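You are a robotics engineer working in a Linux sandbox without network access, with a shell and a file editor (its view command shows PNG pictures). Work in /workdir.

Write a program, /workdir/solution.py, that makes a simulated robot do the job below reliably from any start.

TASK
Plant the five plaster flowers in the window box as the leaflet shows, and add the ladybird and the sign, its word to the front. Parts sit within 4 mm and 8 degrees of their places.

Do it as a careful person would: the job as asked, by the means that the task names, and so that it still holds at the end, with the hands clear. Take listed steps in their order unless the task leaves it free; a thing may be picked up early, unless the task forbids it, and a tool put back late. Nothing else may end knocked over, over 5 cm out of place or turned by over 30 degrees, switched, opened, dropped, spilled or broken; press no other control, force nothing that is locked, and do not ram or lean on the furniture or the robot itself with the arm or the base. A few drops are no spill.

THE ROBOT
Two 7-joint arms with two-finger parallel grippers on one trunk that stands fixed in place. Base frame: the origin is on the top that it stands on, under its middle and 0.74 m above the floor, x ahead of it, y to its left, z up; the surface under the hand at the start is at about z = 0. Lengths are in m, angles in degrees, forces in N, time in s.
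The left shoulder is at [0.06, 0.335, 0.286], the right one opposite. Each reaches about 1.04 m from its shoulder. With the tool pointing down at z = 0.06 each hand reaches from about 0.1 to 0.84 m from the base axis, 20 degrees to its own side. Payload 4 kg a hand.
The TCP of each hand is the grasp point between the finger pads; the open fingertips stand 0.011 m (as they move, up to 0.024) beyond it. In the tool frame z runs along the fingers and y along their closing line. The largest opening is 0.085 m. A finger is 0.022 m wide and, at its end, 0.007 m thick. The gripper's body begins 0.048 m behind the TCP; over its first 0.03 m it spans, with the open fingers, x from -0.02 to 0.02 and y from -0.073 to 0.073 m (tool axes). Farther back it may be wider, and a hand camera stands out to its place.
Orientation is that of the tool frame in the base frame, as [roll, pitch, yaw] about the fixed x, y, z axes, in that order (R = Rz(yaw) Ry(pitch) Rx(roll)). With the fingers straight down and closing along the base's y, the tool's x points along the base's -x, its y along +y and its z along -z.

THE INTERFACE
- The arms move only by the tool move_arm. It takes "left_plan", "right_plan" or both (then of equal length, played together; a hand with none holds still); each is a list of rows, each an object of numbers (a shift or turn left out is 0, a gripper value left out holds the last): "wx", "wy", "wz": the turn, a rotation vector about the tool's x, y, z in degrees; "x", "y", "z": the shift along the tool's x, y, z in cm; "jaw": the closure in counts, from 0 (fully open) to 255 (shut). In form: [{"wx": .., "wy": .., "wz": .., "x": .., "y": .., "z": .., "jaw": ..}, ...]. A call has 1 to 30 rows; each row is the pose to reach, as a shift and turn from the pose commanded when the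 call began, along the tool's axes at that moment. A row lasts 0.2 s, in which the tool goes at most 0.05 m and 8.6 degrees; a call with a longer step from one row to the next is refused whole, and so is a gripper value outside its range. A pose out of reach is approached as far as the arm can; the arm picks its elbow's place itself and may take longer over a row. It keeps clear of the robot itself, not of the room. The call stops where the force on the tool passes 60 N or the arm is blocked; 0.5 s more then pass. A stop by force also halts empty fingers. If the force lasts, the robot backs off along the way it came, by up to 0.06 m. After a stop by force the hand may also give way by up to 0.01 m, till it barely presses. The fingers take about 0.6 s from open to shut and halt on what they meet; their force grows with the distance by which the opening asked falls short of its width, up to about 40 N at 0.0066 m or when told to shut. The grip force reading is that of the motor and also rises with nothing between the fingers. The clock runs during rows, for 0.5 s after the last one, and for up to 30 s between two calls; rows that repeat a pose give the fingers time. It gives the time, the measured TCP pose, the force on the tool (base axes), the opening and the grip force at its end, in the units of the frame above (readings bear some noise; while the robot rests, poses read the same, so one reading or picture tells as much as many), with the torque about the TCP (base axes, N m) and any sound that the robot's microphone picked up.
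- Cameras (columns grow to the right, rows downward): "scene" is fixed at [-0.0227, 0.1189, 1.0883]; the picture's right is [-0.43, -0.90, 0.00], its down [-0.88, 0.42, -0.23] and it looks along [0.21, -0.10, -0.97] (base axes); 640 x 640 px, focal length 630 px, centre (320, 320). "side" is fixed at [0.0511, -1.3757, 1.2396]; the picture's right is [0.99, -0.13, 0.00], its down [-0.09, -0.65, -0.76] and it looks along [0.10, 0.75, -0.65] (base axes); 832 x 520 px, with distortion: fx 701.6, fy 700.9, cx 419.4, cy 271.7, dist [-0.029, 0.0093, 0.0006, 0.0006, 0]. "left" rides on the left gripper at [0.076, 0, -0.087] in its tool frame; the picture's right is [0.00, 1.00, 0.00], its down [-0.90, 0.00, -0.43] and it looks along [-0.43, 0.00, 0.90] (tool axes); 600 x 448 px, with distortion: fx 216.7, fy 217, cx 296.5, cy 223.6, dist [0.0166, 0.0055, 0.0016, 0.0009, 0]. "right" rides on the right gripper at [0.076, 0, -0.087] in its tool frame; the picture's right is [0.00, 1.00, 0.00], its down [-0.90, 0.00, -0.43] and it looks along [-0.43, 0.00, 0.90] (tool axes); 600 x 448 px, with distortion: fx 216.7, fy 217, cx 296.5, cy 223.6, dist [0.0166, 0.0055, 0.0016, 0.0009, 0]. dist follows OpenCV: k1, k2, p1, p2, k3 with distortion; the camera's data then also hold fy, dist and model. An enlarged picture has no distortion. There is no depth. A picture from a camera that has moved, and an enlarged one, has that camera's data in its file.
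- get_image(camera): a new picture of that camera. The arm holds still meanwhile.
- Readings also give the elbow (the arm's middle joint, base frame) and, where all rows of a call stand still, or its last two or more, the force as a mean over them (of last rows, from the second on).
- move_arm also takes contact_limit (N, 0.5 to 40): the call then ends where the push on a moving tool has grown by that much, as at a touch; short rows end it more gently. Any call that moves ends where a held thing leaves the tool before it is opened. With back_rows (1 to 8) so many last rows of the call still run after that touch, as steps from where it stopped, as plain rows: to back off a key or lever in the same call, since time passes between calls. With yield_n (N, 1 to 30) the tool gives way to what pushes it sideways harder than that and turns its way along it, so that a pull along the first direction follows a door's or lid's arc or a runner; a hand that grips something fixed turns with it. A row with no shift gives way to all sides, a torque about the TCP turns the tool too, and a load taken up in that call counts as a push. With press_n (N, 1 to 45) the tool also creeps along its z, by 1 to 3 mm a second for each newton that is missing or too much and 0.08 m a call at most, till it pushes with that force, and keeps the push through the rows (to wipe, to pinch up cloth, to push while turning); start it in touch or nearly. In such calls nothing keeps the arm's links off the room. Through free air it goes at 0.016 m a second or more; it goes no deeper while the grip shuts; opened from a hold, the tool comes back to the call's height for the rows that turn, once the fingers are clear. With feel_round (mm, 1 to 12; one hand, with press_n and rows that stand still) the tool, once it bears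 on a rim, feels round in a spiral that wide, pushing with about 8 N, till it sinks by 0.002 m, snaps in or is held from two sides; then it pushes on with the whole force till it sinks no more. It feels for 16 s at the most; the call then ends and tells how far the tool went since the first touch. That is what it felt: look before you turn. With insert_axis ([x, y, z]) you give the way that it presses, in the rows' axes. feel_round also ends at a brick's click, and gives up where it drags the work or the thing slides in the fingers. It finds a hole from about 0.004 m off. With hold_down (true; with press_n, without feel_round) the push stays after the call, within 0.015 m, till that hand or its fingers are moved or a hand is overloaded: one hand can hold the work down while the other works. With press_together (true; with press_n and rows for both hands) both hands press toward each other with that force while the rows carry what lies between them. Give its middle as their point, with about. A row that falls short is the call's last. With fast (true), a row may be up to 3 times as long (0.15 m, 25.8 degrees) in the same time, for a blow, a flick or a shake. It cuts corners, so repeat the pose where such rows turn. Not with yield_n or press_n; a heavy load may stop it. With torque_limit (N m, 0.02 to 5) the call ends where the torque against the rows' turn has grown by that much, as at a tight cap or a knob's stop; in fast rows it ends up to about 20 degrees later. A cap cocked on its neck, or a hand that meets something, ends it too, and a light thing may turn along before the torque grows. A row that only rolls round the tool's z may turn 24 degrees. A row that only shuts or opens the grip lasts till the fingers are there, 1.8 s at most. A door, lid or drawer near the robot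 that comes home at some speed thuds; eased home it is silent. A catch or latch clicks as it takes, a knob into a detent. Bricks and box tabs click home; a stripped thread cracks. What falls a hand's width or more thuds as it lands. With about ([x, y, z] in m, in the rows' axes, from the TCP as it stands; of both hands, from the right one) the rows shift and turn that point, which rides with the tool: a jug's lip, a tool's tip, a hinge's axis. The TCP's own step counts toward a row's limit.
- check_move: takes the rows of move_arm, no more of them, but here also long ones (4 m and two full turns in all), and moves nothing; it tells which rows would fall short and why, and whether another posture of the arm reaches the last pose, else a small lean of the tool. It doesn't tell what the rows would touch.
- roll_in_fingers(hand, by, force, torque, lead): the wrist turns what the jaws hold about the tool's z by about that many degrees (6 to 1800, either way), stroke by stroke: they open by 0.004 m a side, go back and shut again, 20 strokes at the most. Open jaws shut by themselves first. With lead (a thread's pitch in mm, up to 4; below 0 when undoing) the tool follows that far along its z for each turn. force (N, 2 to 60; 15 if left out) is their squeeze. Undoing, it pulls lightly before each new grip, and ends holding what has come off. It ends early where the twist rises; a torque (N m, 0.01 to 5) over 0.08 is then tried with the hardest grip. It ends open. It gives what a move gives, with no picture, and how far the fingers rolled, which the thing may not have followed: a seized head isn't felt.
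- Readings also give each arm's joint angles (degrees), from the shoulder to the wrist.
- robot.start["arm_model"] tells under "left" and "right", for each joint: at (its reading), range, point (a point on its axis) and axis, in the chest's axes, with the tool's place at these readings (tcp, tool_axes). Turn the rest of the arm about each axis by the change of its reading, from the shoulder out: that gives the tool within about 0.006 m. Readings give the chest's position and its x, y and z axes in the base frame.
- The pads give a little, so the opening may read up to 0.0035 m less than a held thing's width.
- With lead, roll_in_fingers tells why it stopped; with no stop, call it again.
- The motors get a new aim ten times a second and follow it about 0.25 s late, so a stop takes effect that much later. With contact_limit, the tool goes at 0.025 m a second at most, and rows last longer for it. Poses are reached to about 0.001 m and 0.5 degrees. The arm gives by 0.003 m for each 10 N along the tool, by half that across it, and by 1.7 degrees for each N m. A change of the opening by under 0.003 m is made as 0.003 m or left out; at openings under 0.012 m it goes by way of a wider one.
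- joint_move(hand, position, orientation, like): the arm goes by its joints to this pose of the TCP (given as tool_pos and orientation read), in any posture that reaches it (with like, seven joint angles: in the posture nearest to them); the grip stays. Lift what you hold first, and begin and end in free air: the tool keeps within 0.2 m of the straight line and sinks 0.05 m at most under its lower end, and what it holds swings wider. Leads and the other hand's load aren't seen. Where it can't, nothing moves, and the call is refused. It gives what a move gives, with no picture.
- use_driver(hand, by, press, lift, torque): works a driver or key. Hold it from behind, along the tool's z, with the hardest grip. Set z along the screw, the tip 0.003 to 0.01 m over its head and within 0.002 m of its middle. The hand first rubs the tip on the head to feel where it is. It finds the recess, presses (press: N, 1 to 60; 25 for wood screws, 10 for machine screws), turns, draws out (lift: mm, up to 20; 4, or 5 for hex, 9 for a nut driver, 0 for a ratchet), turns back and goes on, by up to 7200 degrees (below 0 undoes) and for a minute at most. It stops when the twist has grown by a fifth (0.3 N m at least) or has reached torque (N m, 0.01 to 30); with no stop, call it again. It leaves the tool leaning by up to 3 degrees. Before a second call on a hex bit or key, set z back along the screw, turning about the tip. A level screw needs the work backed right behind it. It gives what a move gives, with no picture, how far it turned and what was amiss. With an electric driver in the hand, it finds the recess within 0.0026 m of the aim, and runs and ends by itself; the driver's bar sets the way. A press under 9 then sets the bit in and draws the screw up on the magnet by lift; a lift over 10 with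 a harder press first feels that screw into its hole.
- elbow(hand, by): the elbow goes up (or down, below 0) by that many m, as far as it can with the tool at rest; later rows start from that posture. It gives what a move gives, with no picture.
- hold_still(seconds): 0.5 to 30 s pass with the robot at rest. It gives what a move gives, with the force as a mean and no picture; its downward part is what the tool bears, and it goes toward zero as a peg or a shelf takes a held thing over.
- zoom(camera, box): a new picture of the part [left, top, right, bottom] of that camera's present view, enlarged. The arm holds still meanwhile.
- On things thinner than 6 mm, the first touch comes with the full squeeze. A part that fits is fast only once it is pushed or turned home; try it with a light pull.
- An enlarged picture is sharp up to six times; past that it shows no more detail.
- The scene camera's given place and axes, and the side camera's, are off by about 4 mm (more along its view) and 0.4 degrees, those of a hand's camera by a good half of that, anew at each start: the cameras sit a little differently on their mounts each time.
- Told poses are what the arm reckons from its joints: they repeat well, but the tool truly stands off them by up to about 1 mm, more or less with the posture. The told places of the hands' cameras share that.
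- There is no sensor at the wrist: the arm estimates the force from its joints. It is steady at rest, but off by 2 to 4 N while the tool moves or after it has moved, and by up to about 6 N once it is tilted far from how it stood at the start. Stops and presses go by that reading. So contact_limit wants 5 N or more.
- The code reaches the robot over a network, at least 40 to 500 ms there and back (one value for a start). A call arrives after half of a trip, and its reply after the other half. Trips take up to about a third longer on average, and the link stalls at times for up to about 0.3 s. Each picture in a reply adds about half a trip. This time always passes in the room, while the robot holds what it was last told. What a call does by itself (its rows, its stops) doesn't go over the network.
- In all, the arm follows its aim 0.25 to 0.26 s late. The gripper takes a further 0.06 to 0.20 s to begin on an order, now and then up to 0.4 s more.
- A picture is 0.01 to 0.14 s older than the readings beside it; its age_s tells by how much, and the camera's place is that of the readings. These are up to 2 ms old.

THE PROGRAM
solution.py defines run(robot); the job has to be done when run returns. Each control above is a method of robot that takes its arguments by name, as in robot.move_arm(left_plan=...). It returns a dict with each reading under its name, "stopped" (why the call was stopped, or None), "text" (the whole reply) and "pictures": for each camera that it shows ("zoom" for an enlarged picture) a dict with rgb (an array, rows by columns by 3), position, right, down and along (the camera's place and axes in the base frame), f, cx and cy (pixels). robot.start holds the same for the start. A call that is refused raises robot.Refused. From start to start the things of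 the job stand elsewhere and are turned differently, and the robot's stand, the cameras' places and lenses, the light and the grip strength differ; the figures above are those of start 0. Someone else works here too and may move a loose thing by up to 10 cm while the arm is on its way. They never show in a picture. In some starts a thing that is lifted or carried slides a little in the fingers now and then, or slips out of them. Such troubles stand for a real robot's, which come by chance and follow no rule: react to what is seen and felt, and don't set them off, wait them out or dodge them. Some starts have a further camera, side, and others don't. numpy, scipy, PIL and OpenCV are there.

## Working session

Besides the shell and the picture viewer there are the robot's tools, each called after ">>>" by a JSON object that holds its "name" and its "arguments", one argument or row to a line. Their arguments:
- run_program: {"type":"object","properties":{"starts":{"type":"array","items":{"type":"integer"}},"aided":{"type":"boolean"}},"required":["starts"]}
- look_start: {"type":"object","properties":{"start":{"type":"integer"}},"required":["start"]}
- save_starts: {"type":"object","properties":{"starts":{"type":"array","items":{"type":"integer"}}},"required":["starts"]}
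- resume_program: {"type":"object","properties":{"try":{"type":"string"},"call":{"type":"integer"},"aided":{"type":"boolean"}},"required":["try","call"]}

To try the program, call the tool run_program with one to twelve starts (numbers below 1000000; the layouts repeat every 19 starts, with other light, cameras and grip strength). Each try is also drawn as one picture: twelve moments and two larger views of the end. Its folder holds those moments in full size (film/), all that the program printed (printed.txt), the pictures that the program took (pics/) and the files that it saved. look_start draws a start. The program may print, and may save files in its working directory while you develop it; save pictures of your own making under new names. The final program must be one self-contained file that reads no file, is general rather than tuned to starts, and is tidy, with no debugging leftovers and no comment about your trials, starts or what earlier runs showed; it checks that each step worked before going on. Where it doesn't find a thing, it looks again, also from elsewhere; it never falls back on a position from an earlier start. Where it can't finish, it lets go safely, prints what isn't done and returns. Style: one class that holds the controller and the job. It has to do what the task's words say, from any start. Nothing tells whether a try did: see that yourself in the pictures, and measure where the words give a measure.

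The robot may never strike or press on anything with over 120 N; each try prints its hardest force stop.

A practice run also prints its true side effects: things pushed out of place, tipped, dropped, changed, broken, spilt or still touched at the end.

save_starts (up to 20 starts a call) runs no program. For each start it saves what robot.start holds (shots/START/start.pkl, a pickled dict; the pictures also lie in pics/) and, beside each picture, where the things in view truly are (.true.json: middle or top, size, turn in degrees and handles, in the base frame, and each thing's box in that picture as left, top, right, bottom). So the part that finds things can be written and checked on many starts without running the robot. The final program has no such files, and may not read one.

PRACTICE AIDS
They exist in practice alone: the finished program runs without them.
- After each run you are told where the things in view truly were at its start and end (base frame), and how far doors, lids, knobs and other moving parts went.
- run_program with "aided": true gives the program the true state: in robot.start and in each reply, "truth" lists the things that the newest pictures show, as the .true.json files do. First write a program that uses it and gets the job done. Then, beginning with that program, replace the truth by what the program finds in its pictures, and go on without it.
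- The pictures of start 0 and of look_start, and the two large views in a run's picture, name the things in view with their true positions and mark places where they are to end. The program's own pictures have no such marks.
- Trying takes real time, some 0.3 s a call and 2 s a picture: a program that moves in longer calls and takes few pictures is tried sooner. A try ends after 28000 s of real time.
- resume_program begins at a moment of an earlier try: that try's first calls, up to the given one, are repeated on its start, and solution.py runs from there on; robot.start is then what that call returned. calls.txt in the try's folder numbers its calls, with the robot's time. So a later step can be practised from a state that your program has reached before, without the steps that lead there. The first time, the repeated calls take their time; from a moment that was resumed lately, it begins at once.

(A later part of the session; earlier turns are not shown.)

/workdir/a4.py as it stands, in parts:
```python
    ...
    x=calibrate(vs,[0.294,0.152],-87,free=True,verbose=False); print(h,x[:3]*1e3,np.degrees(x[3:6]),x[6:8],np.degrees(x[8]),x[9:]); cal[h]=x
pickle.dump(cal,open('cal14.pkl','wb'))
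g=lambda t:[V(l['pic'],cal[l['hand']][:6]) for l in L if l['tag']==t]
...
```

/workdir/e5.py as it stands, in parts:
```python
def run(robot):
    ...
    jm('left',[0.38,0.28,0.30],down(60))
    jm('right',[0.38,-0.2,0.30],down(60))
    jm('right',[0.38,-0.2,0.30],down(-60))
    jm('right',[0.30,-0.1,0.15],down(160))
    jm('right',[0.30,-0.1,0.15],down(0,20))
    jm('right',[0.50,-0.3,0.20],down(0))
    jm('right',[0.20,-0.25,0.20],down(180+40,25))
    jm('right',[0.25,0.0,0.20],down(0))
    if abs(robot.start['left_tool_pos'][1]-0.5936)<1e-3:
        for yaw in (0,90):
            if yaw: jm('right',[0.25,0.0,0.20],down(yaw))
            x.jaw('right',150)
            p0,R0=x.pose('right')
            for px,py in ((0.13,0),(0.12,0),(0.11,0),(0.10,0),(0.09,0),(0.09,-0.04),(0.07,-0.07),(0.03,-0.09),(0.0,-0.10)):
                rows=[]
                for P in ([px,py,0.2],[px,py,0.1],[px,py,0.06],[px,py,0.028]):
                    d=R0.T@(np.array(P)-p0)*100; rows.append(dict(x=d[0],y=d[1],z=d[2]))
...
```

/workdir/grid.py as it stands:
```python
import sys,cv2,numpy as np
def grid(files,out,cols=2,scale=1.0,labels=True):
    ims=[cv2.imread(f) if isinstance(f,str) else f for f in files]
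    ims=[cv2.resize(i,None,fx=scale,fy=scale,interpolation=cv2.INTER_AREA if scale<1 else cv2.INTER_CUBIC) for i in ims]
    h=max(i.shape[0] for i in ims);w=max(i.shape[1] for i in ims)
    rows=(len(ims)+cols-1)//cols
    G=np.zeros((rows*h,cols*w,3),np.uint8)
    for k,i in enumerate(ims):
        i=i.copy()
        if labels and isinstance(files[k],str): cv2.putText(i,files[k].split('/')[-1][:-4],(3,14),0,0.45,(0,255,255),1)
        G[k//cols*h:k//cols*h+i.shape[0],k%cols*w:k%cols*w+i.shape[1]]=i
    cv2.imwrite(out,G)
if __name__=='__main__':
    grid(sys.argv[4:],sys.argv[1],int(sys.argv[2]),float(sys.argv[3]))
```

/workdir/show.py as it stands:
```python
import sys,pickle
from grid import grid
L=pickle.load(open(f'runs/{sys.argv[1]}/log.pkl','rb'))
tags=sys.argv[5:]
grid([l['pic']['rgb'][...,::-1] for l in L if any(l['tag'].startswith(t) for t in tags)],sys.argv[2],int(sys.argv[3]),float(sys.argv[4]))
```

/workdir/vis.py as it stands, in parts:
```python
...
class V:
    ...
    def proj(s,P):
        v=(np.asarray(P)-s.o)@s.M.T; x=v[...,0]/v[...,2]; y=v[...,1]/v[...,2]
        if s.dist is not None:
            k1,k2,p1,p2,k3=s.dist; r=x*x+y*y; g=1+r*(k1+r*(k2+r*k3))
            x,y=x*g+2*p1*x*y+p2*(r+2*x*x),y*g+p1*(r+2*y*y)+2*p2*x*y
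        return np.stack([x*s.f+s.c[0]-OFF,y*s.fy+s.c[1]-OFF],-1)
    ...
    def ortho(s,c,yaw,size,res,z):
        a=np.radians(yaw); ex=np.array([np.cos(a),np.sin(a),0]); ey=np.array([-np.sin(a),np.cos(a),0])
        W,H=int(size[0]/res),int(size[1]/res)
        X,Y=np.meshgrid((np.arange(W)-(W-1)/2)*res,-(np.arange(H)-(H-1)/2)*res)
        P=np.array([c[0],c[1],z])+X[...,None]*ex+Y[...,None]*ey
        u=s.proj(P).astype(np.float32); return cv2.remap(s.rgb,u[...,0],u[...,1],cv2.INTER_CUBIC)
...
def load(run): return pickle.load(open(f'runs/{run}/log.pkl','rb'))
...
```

View /workdir/v/a.png

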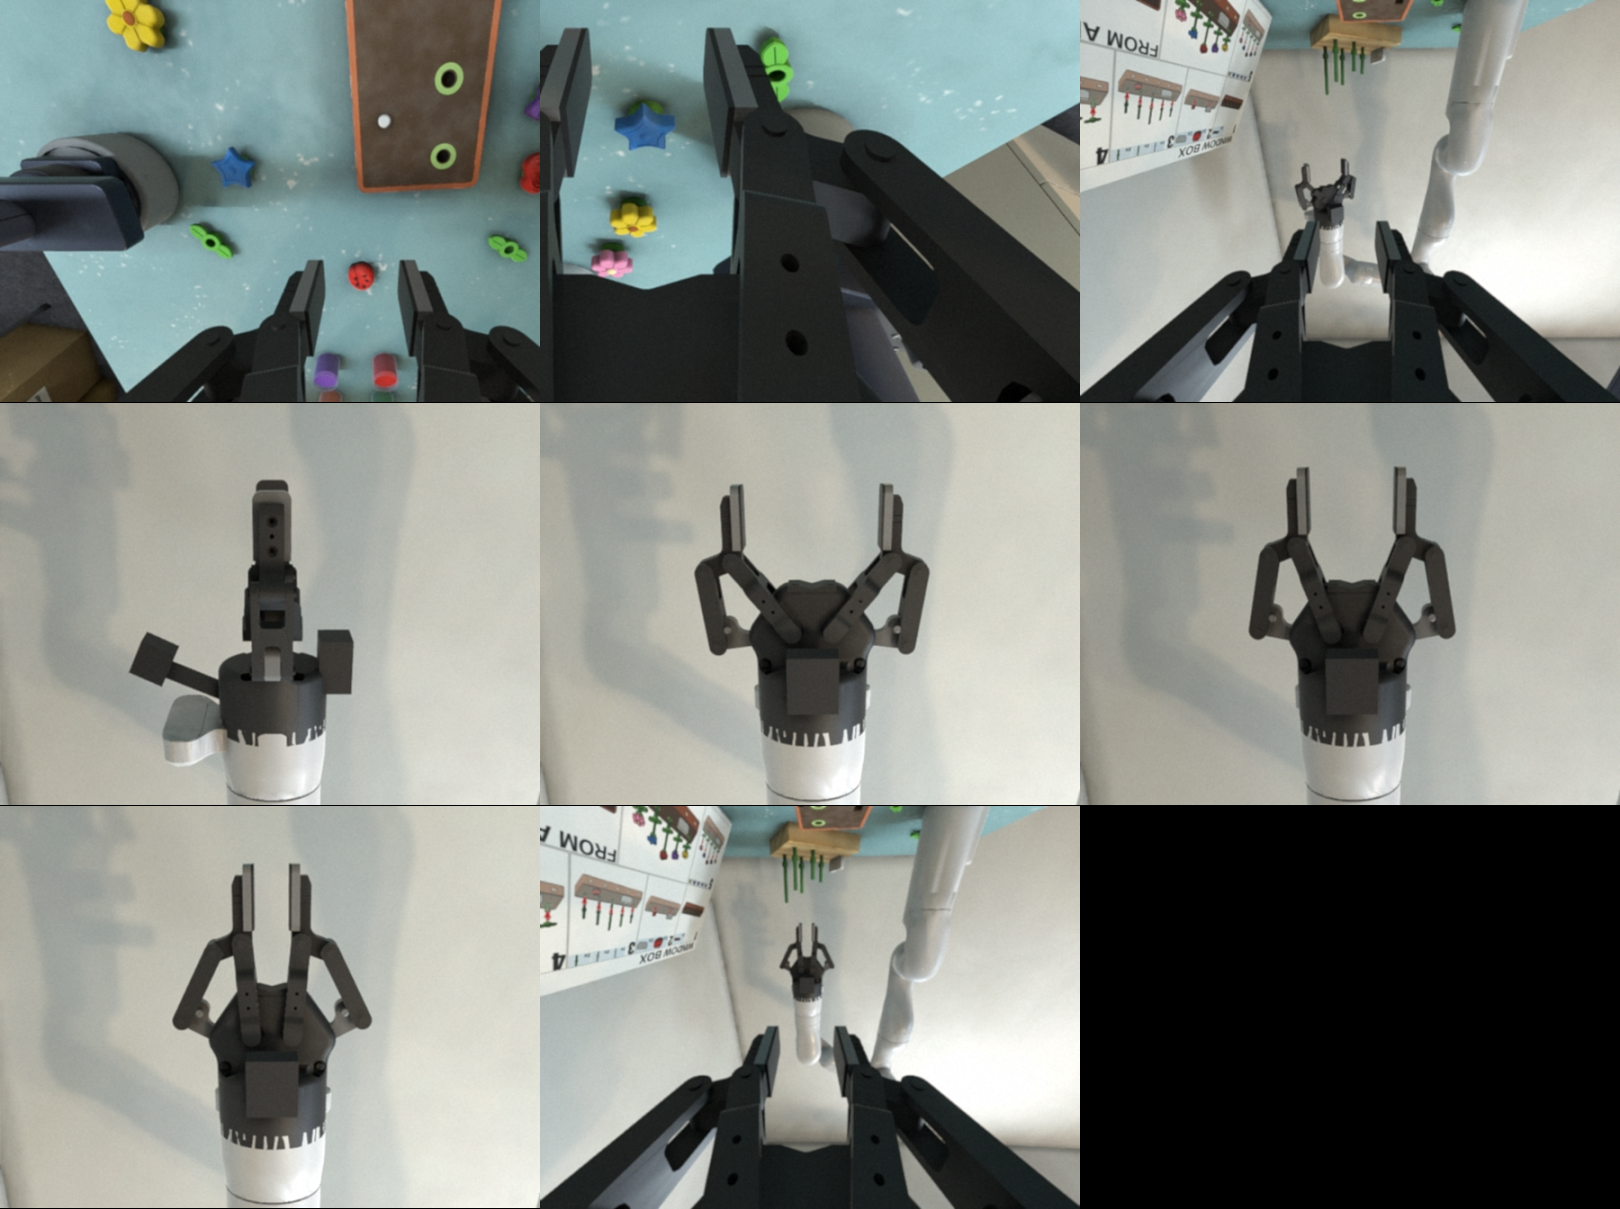

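```bash
cd /workdir; cat > a5.py <<'E'
from vis import *
from grid import grid
L=load('007_start14')
import pickle
cal=pickle.load(open('cal14.pkl','rb')); print(cal)
ims=[]
for l in L:
    if l['tag']!='grip': continue
    v=V(l['pic'],cal['right'][:6])
    p=np.array(l['st']['left_tool_pos']); R=Rot.from_euler('xyz',l['st']['left_orientation'],degrees=True).as_matrix()
    ax=0 if abs(R[0,0])>0.9 else 1
    res=0.0005
    A,Z=np.meshgrid(np.arange(-0.11,0.11,res),np.arange(-0.2,0.04,res))
    P=p+A[...,None]*R[:,ax]+Z[...,None]*R[:,2]
    u=v.proj(P).astype(np.float32); im=cv2.remap(v.rgb,u[...,0],u[...,1],cv2.INTER_CUBIC)
    im=np.clip((im/255.)**0.6*255,0,255).astype(np.uint8)
    im=cv2.resize(im,None,fx=1.6,fy=1.6)
    for a in np.arange(-0.1,0.11,0.02):
        x=int((a+0.11)/res*1.6); cv2.line(im,(x,0),(x,im.shape[0]),(255,0,0),1); cv2.putText(im,f'{a*1e3:.0f}',(x+2,12),0,0.4,(255,0,0))
    for z in np.arange(-0.18,0.04,0.02):
        y=int((z+0.2)/res*1.6); cv2.line(im,(0,y),(im.shape[1],y),(255,0,0),1); cv2.putText(im,f'{z*1e3:.0f}',(2,y-2),0,0.4,(255,0,0))
    ims.append(im[...,::-1])
grid(ims,'v/a.png',2)
ims=[]
for l in L:
    if l['tag']=='post':
        v=V(l['pic'],cal['right'][:6])
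        for z in (0,0.02,0.09):
            im=v.ortho([0.03,0],-90,(0.3,0.3),0.0006,z).copy()
            for a in np.arange(-0.14,0.15,0.02):
                x=int(250-a/0.0006); cv2.line(im,(x,0),(x,500),(255,0,0)); cv2.putText(im,f'{a*1e3:.0f}',(x,12),0,0.35,(255,255,0))
                y=int(250-(a-0.03+0.02)/0.0006); cv2.line(im,(0,y),(500,y),(255,0,0)); cv2.putText(im,f'{a*1e3+20:.0f}',(2,y),0,0.35,(255,255,0))
            ims.append(im[...,::-1])
        break
grid(ims,'v/b.png',3)
E
python3 a5.py
```

```text
{'left': array([-0.0006, -0.0007, -0.0008,  0.0046,  0.0014,  0.0043,  0.2926,  0.1522, -1.5171,  0.0424,  0.06  ]), 'right': array([ 0.0003,  0.0005,  0.004 , -0.0001,  0.0004, -0.004 ,  0.2937,  0.1533, -1.5081,  0.0384,  0.0601])}
```

View /workdir/v/a.png

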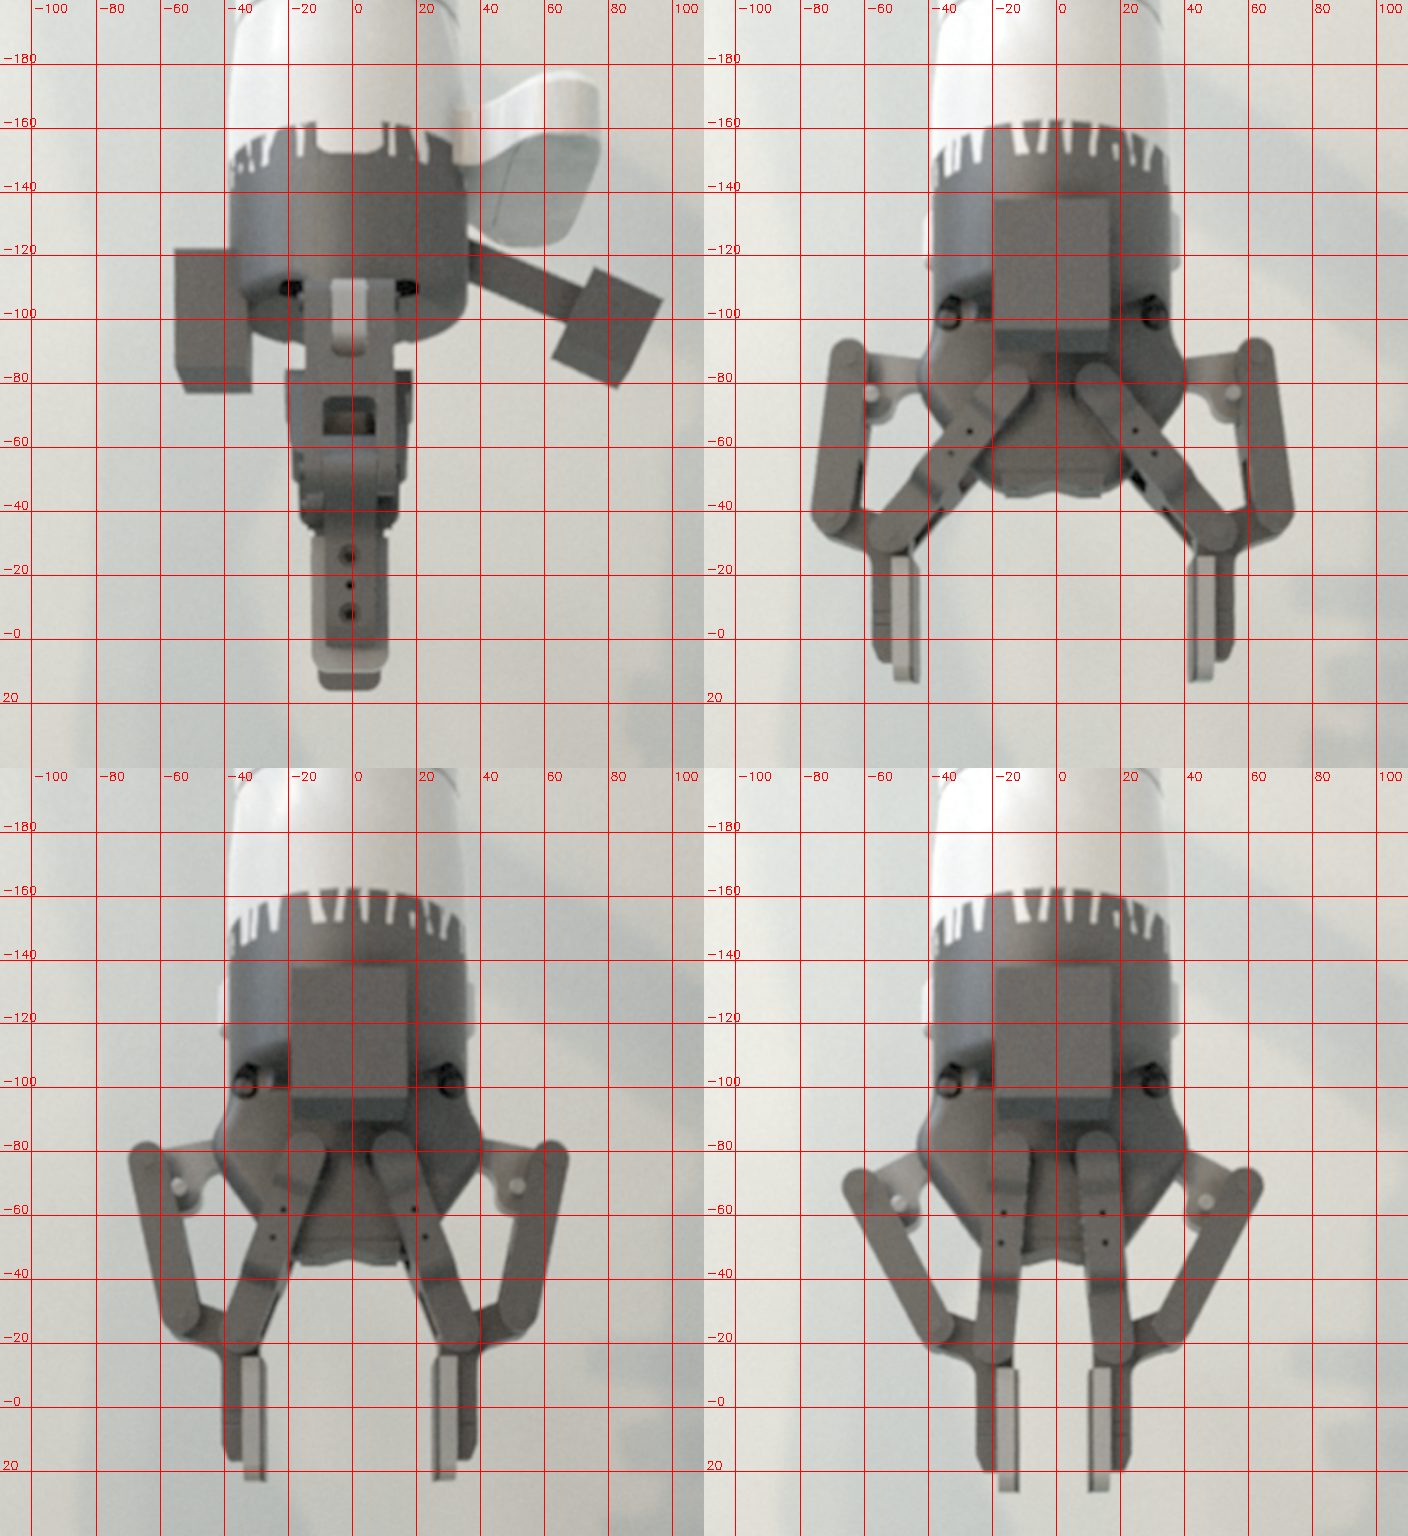

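View /workdir/v/b.png

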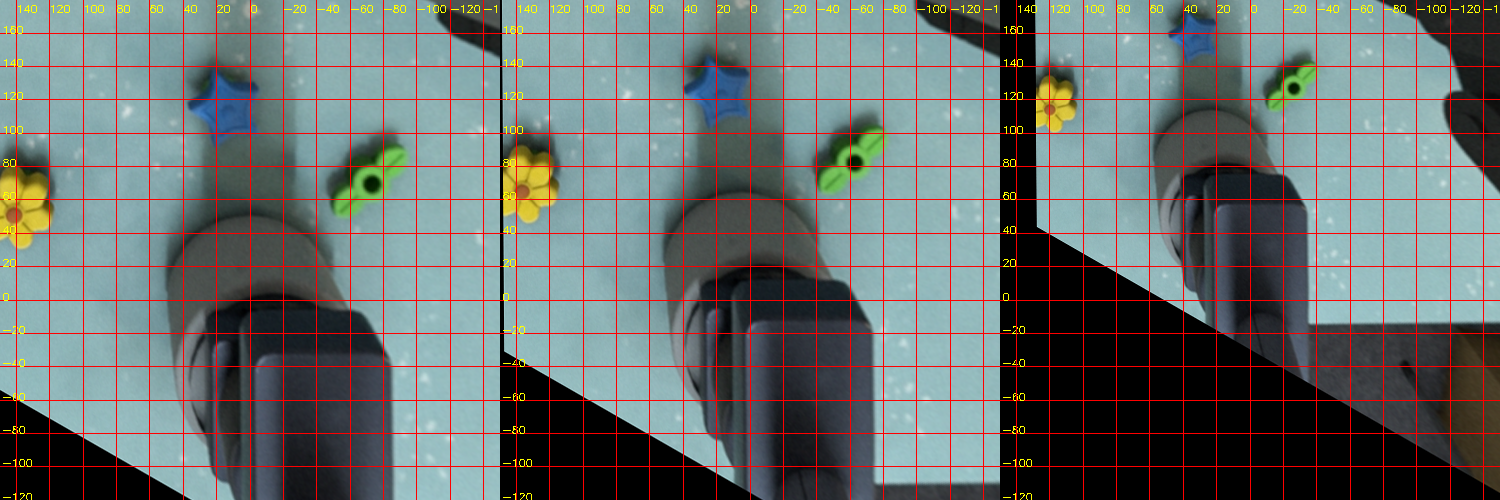

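```bash
cd /workdir; python3 -c "
from vis import *
for r in ('004_start6','005_start14','006_start14'):
    print(r,[l['tag'] for l in load(r)])
"; python3 show.py 004_start6 v/a.png 7 0.42 yellow purple red blue; python3 show.py 006_start14 v/b.png 5 0.55 stem sign leaf purple red blue lady
```

```text
004_start6 ['scene', 'cal', 'calz', 'cal', 'calz', 'cal', 'calz', 'cal', 'calz', 'cal', 'calz', 'cal', 'calz', 'yellow', 'yellow', 'yellow', 'yellow', 'yellow', 'yellow', 'yellow', 'purple', 'purple', 'purple', 'purple', 'purple', 'purple', 'purple', 'red', 'red', 'red', 'red', 'red', 'red', 'red', 'blue', 'blue', 'blue', 'blue', 'blue', 'blue', 'blue']
005_start14 ['calright', 'calright', 'calright', 'calright', 'calright', 'socket', 'slot', 'peg', 'leaflet', 'leaflet', 'lady', 'lady', 'lady', 'lady', 'lady', 'lady', 'lady', 'leaf', 'leaf', 'leaf', 'leaf', 'leaf', 'leaf', 'leaf', 'calleft', 'calleft', 'calleft', 'calleft', 'calleft', 'rack', 'sign', 'rack', 'sign', 'rack', 'sign', 'rack', 'sign', 'wide', 'side']
006_start14 ['stem_pre', 'stem_grip', 'stem_side', 'stem_hand', 'stem_side', 'stem_side', 'stem_side', 'sign_pre', 'sign_grip', 'sign_side', 'sign_hand', 'sign_side', 'sign_under', 'leaf_pre', 'leaf_grip', 'leaf_side', 'leaf_hand', 'leaf_side', 'leaf_under', 'purple_pre', 'purple_grip', 'purple_side', 'purple_hand', 'purple_side', 'purple_under', 'red_pre', 'red_grip', 'red_side', 'red_hand', 'red_side', 'red_under', 'blue_pre', 'blue_grip', 'blue_side', 'blue_hand', 'blue_side', 'blue_under', 'yellow_pre', 'yellow_grip', 'yellow_side', 'yellow_hand', 'yellow_side', 'yellow_under', 'lady_pre', 'lady_grip', 'lady_side', 'lady_hand', 'lady_side', 'lady_under']
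```

View /workdir/v/a.png

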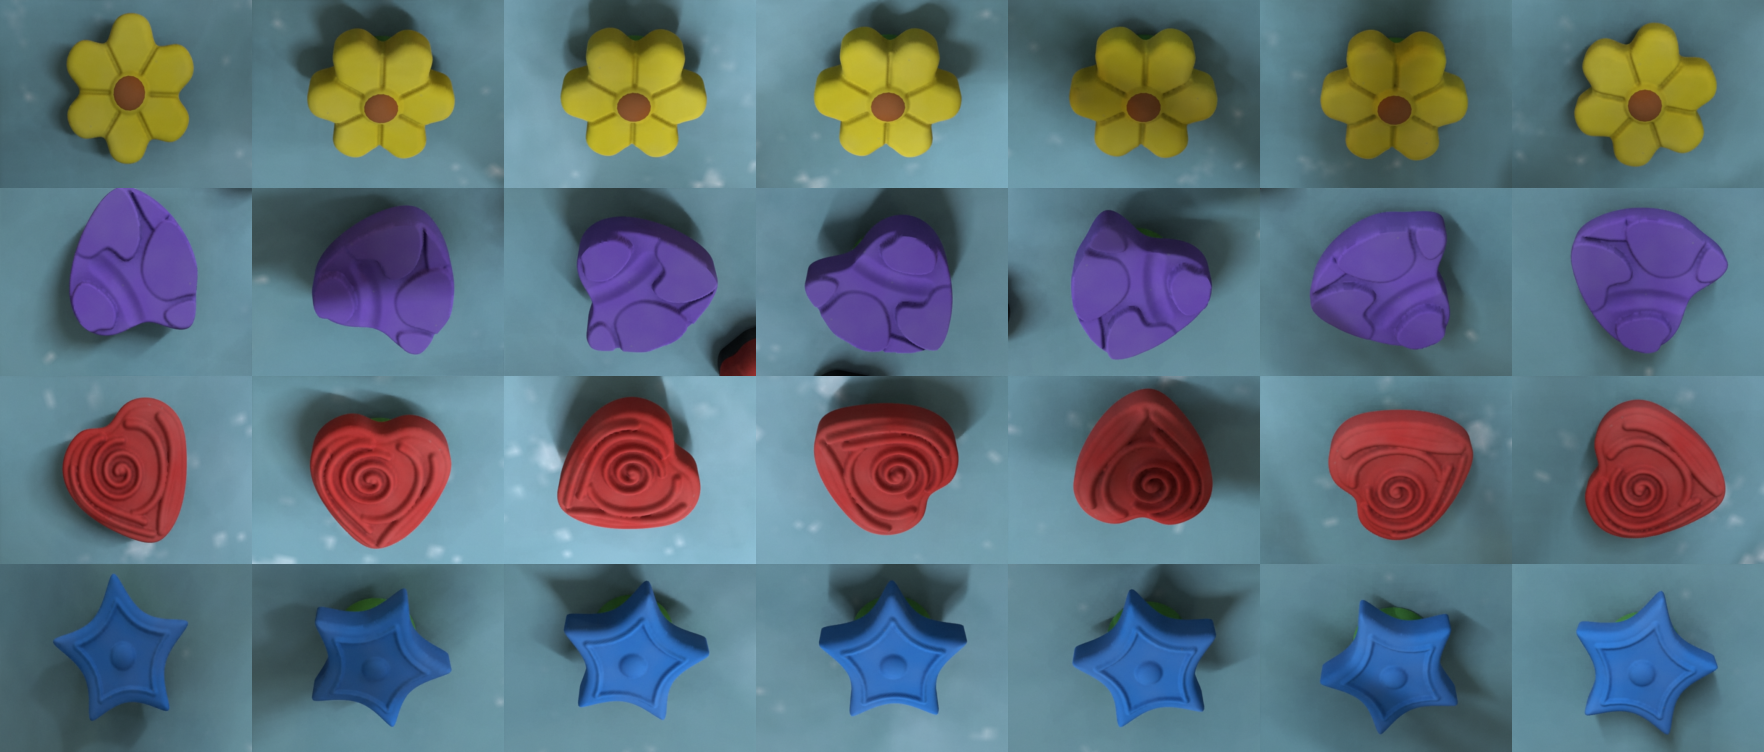

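View /workdir/v/b.png

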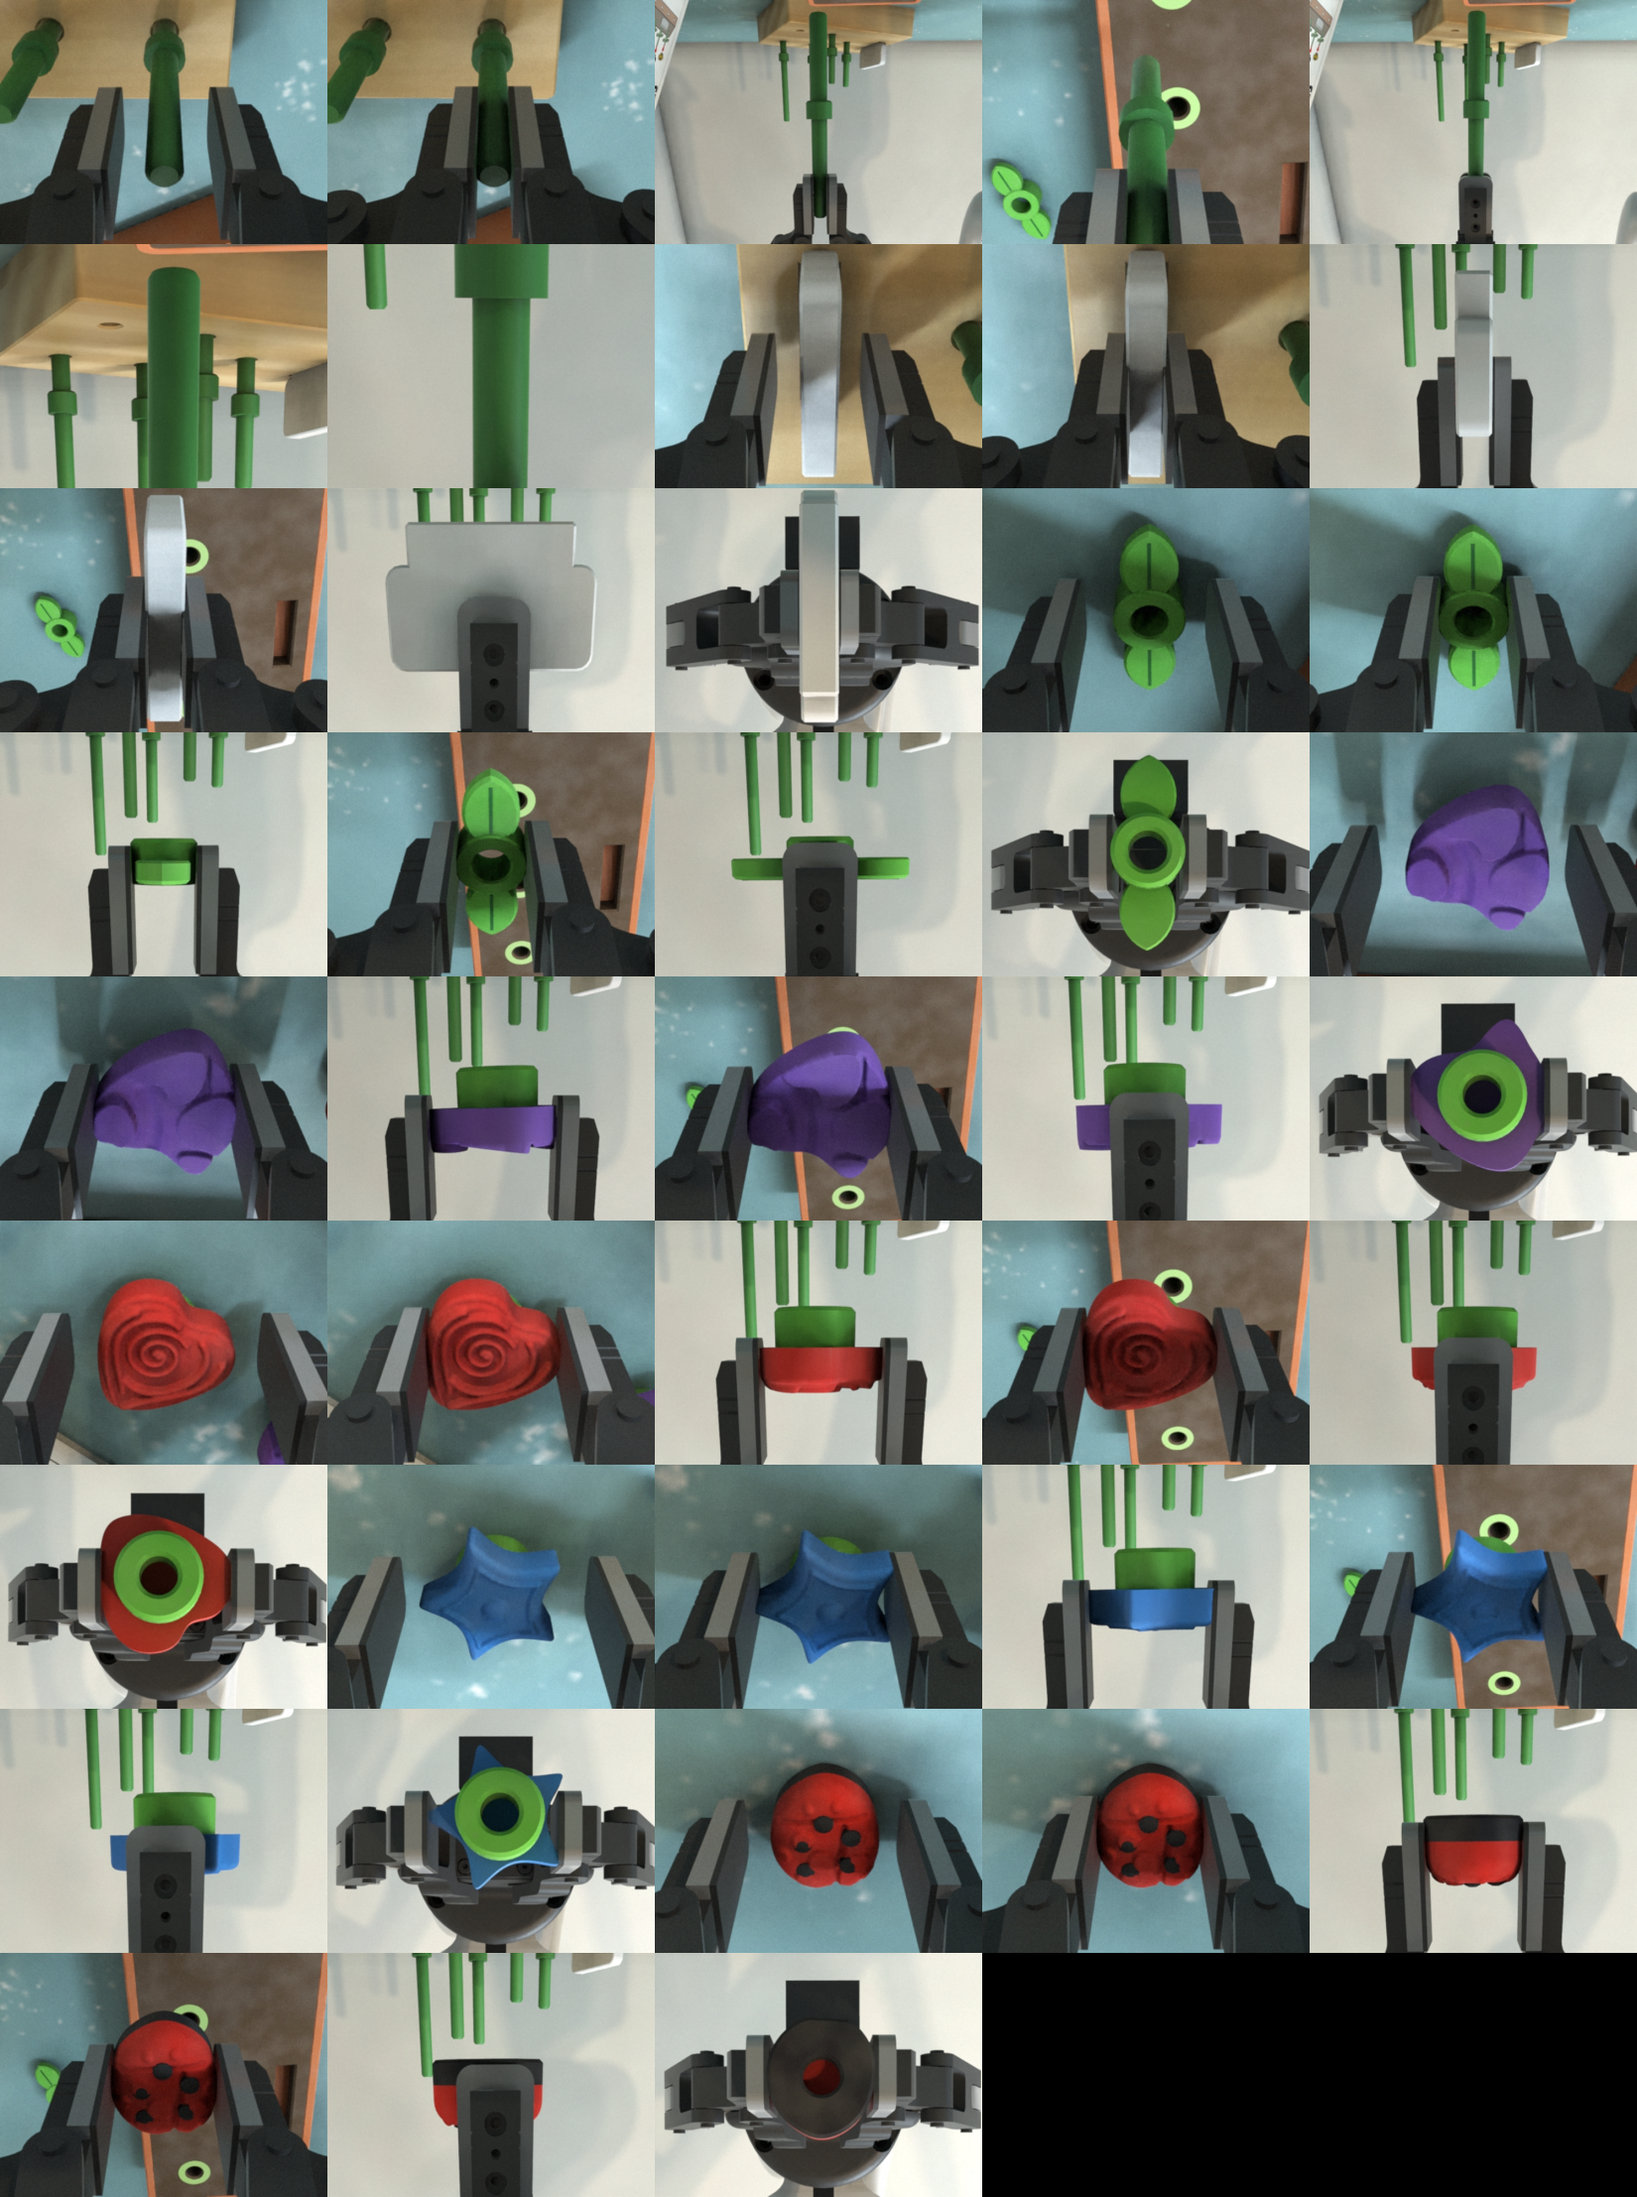

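```bash
cd /workdir; cat shots/6/pics/*right.true.json | head -c 1500; echo; cat > a6.py <<'E'
from vis import *
from a2 import truth
from grid import grid
ims=[]
for i in range(19):
    s=pickle.load(open(f'shots/{i}/start.pkl','rb'))
    for h in ('left','right'):
        pic=s['pictures'][h]; v=V(pic); rgb=pic['rgb']
        hsv=cv2.cvtColor(rgb,cv2.COLOR_RGB2HSV)
        m=(hsv[...,0]>75)&(hsv[...,0]<105)&(hsv[...,1]>30)&(hsv[...,2]>60)
        t=np.median(rgb[m],0)
        print(i,h,t,np.log(t/t[1]).round(2),m.mean().round(2),s[h+'_tool_pos'],s[h+'_orientation'],pic['f'],rgb.shape)
        ims.append(rgb[...,::-1])
grid(ims[:20],'v/a.png',4,0.7)
grid(ims[20:],'v/b.png',4,0.7)
E
python3 a6.py
```

```text
{"time_s": 0.0, "things": [{"name": "plaster planter", "centre": [0.365, 0.036, 0.023], "size": [0.3, 0.112, 0.046], "yaw": -91.0, "tilt": 0, "foot_top_z": [0.0, 0.046], "box": [337, 92, 536, 169]}, {"name": "short stem", "centre": [0.32, 0.322, 0.052], "size": [0.016, 0.016, 0.088], "yaw": -79.0, "tilt": 0, "foot_top_z": [0.008, 0.096]}, {"name": "leaf pair", "centre": [0.48, 0.028, 0.007], "size": [0.056, 0.021, 0.013], "yaw": 19.0, "tilt": 0, "foot_top_z": [0.0, 0.013], "box": [396, 180, 409, 205]}, {"name": "yellow daisy head", "centre": [0.155, 0.036, 0.011], "size": [0.042, 0.039, 0.023], "yaw": -17.0, "tilt": 0, "foot_top_z": [0.0, 0.023]}, {"name": "medium stem", "centre": [0.42, 0.305, 0.065], "size": [0.016, 0.016, 0.114], "yaw": -79.0, "tilt": 0, "foot_top_z": [0.008, 0.122], "box": [569, 161, 607, 173]}, {"name": "leaf pair", "centre": [0.474, 0.133, 0.007], "size": [0.056, 0.021, 0.013], "yaw": 165.0, "tilt": 0, "foot_top_z": [0.0, 0.013], "box": [446, 176, 466, 202]}, {"name": "purple bud head", "centre": [0.408, -0.195, 0.012], "size": [0.04, 0.044, 0.024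], "yaw": 173.0, "tilt": 0, "foot_top_z": [0.0, 0.024], "box": [286, 147, 309, 169]}, {"name": "long stem", "centre": [0.407, 0.374, 0.078], "size": [0.016, 0.016, 0.14], "yaw": -79.0, "tilt": 0, "foot_top_z": [0.008, 0.148]}, {"name": "leaf pair", "centre": [0.234, -0.259, 0.007], "size": [0.056, 0.021, 0.013], "yaw": 31.0, "tilt": 0, "foot_top_z": [0.0, 0.013], "box": [245, 22, 269, 63]}, {"name": "red rose h
0 left [124. 147. 141.] [-0.17  0.   -0.04] 0.25 [0.391, 0.2418, 0.3251] [180.0, 0.0, 180.0] 216.7 (448, 600, 3)
0 right [131. 156. 153.] [-0.17  0.   -0.02] 0.33 [0.4332, -0.1542, 0.3388] [180.0, 0.0, -180.0] 216.7 (448, 600, 3)
1 left [ 98. 133. 138.] [-0.31  0.    0.04] 0.23 [0.5151, 0.358, 0.2765] [180.0, 0.1, -179.9] 216.7 (448, 600, 3)
1 right [108. 143. 144.] [-0.28  0.    0.01] 0.37 [0.4307, -0.1614, 0.281] [-179.9, 0.1, -180.0] 216.7 (448, 600, 3)
2 left [ 85. 114. 116.] [-0.29  0.    0.02] 0.22 [0.422, 0.464, 0.2984] [-180.0, 0.0, 180.0] 216.7 (448, 600, 3)
2 right [116. 151. 152.] [-0.26  0.    0.01] 0.45 [0.373, 0.0471, 0.2937] [-180.0, 0.0, -180.0] 216.7 (448, 600, 3)
3 left [ 90. 124. 132.] [-0.32  0.    0.06] 0.35 [0.4265, 0.1721, 0.2595] [180.0, 0.0, -179.9] 216.7 (448, 600, 3)
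3 right [ 86. 118. 124.] [-0.32  0.    0.05] 0.41 [0.4485, -0.3072, 0.329] [180.0, 0.1, 180.0] 216.7 (448, 600, 3)
4 left [109. 142. 148.] [-0.26  0.    0.04] 0.19 [0.4775, 0.4517, 0.3304] [180.0, 0.0, -180.0] 216.7 (448, 600, 3)
4 right [120. 168. 182.] [-0.34  0.    0.08] 0.62 [0.3714, -0.0565, 0.3147] [-179.9, 0.0, -179.8] 216.7 (448, 600, 3)
5 left [ 92. 119. 119.] [-0.26  0.    0.  ] 0.24 [0.4783, 0.2581, 0.2658] [180.0, 0.0, -180.0] 216.7 (448, 600, 3)
5 right [138. 173. 168.] [-0.23  0.   -0.03] 0.34 [0.3651, -0.0906, 0.3546] [180.0, 0.0, 180.0] 216.7 (448, 600, 3)
6 left [112. 150. 157.] [-0.29  0.    0.05] 0.4 [0.4244, 0.1777, 0.3309] [-180.0, -0.1, -179.8] 216.7 (448, 600, 3)
6 right [ 94. 127. 138.] [-0.3   0.    0.08] 0.51 [0.4167, -0.1955, 0.3583] [179.9, 0.1, 180.0] 216.7 (448, 600, 3)
7 left [111. 138. 133.] [-0.22  0.   -0.04] 0.31 [0.4127, 0.2028, 0.3277] [-179.9, 0.1, 179.9] 216.7 (448, 600, 3)
7 right [ 93. 125. 128.] [-0.3   0.    0.02] 0.41 [0.4214, -0.1839, 0.3269] [179.8, 0.0, 180.0] 216.7 (448, 600, 3)
8 left [110. 142. 141.] [-0.26  0.   -0.01] 0.27 [0.4423, 0.126, 0.2672] [180.0, 0.0, -179.9] 216.7 (448, 600, 3)
8 right [119. 158. 155.] [-0.28  0.   -0.02] 0.38 [0.4247, -0.1758, 0.3306] [179.9, 0.1, -180.0] 216.7 (448, 600, 3)
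9 left [ 77. 105. 106.] [-0.31  0.    0.01] 0.22 [0.5139, 0.4091, 0.2668] [180.0, 0.0, 180.0] 216.7 (448, 600, 3)
9 right [108. 144. 147.] [-0.29  0.    0.02] 0.41 [0.3748, -0.0319, 0.2987] [180.0, 0.0, 180.0] 216.7 (448, 600, 3)
10 left [126. 162. 163.] [-0.25  0.    0.01] 0.25 [0.4197, 0.4165, 0.3366] [-180.0, 0.1, 180.0] 216.7 (448, 600, 3)
10 right [123. 164. 171.] [-0.29  0.    0.04] 0.49 [0.3759, 0.0192, 0.2916] [180.0, 0.0, -180.0] 216.7 (448, 600, 3)
11 left [ 88. 121. 133.] [-0.32  0.    0.09] 0.25 [0.4764, 0.352, 0.3027] [179.8, -0.1, -180.0] 216.7 (448, 600, 3)
11 right [110. 140. 140.] [-0.24  0.    0.  ] 0.38 [0.4546, -0.0695, 0.2657] [-180.0, 0.1, 179.9] 216.7 (448, 600, 3)
12 left [132. 167. 171.] [-0.24  0.    0.02] 0.29 [0.4024, 0.2228, 0.3082] [-180.0, 0.0, 180.0] 216.7 (448, 600, 3)
12 right [122. 157. 161.] [-0.25  0.    0.03] 0.4 [0.373, -0.0486, 0.3395] [-180.0, 0.0, 180.0] 216.7 (448, 600, 3)
13 left [121. 157. 163.] [-0.26  0.    0.04] 0.25 [0.4469, 0.3089, 0.3253] [-179.9, 0.1, 180.0] 216.7 (448, 600, 3)
13 right [110. 141. 144.] [-0.25  0.    0.02] 0.41 [0.4518, -0.0857, 0.2577] [-180.0, 0.0, 180.0] 216.7 (448, 600, 3)
14 left [ 97. 129. 133.] [-0.29  0.    0.03] 0.21 [0.4003, 0.5936, 0.3297] [180.0, 0.0, -180.0] 216.7 (448, 600, 3)
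14 right [124. 160. 161.] [-0.25  0.    0.01] 0.44 [0.3703, 0.0655, 0.2632] [179.9, 0.3, -179.9] 216.7 (448, 600, 3)
15 left [119. 148. 142.] [-0.22  0.   -0.04] 0.23 [0.408, 0.4755, 0.322] [-179.9, 0.0, -179.9] 216.7 (448, 600, 3)
15 right [139. 166. 156.] [-0.18  0.   -0.06] 0.32 [0.3762, 0.0051, 0.2852] [180.0, 0.0, -179.9] 216.7 (448, 600, 3)
16 left [148. 180. 180.] [-0.2  0.   0. ] 0.38 [0.3411, 0.1587, 0.3585] [-180.0, 0.0, -180.0] 216.7 (448, 600, 3)
16 right [122. 157. 157.] [-0.25  0.    0.  ] 0.41 [0.4201, -0.1868, 0.3333] [179.9, 0.0, -180.0] 216.7 (448, 600, 3)
17 left [109. 143. 143.] [-0.27  0.    0.  ] 0.17 [0.4988, 0.4411, 0.3488] [-180.0, 0.0, -179.9] 216.7 (448, 600, 3)
17 right [ 96. 133. 138.] [-0.33  0.    0.04] 0.4 [0.456, -0.06, 0.268] [-180.0, 0.0, 180.0] 216.7 (448, 600, 3)
18 left [103. 129. 123.] [-0.23  0.   -0.05] 0.16 [0.4878, 0.3944, 0.3514] [180.0, 0.1, -180.0] 216.7 (448, 600, 3)
18 right [ 91. 126. 126.] [-0.33  0.    0.  ] 0.53 [0.3608, -0.1065, 0.3499] [180.0, -0.1, 179.9] 216.7 (448, 600, 3)
```

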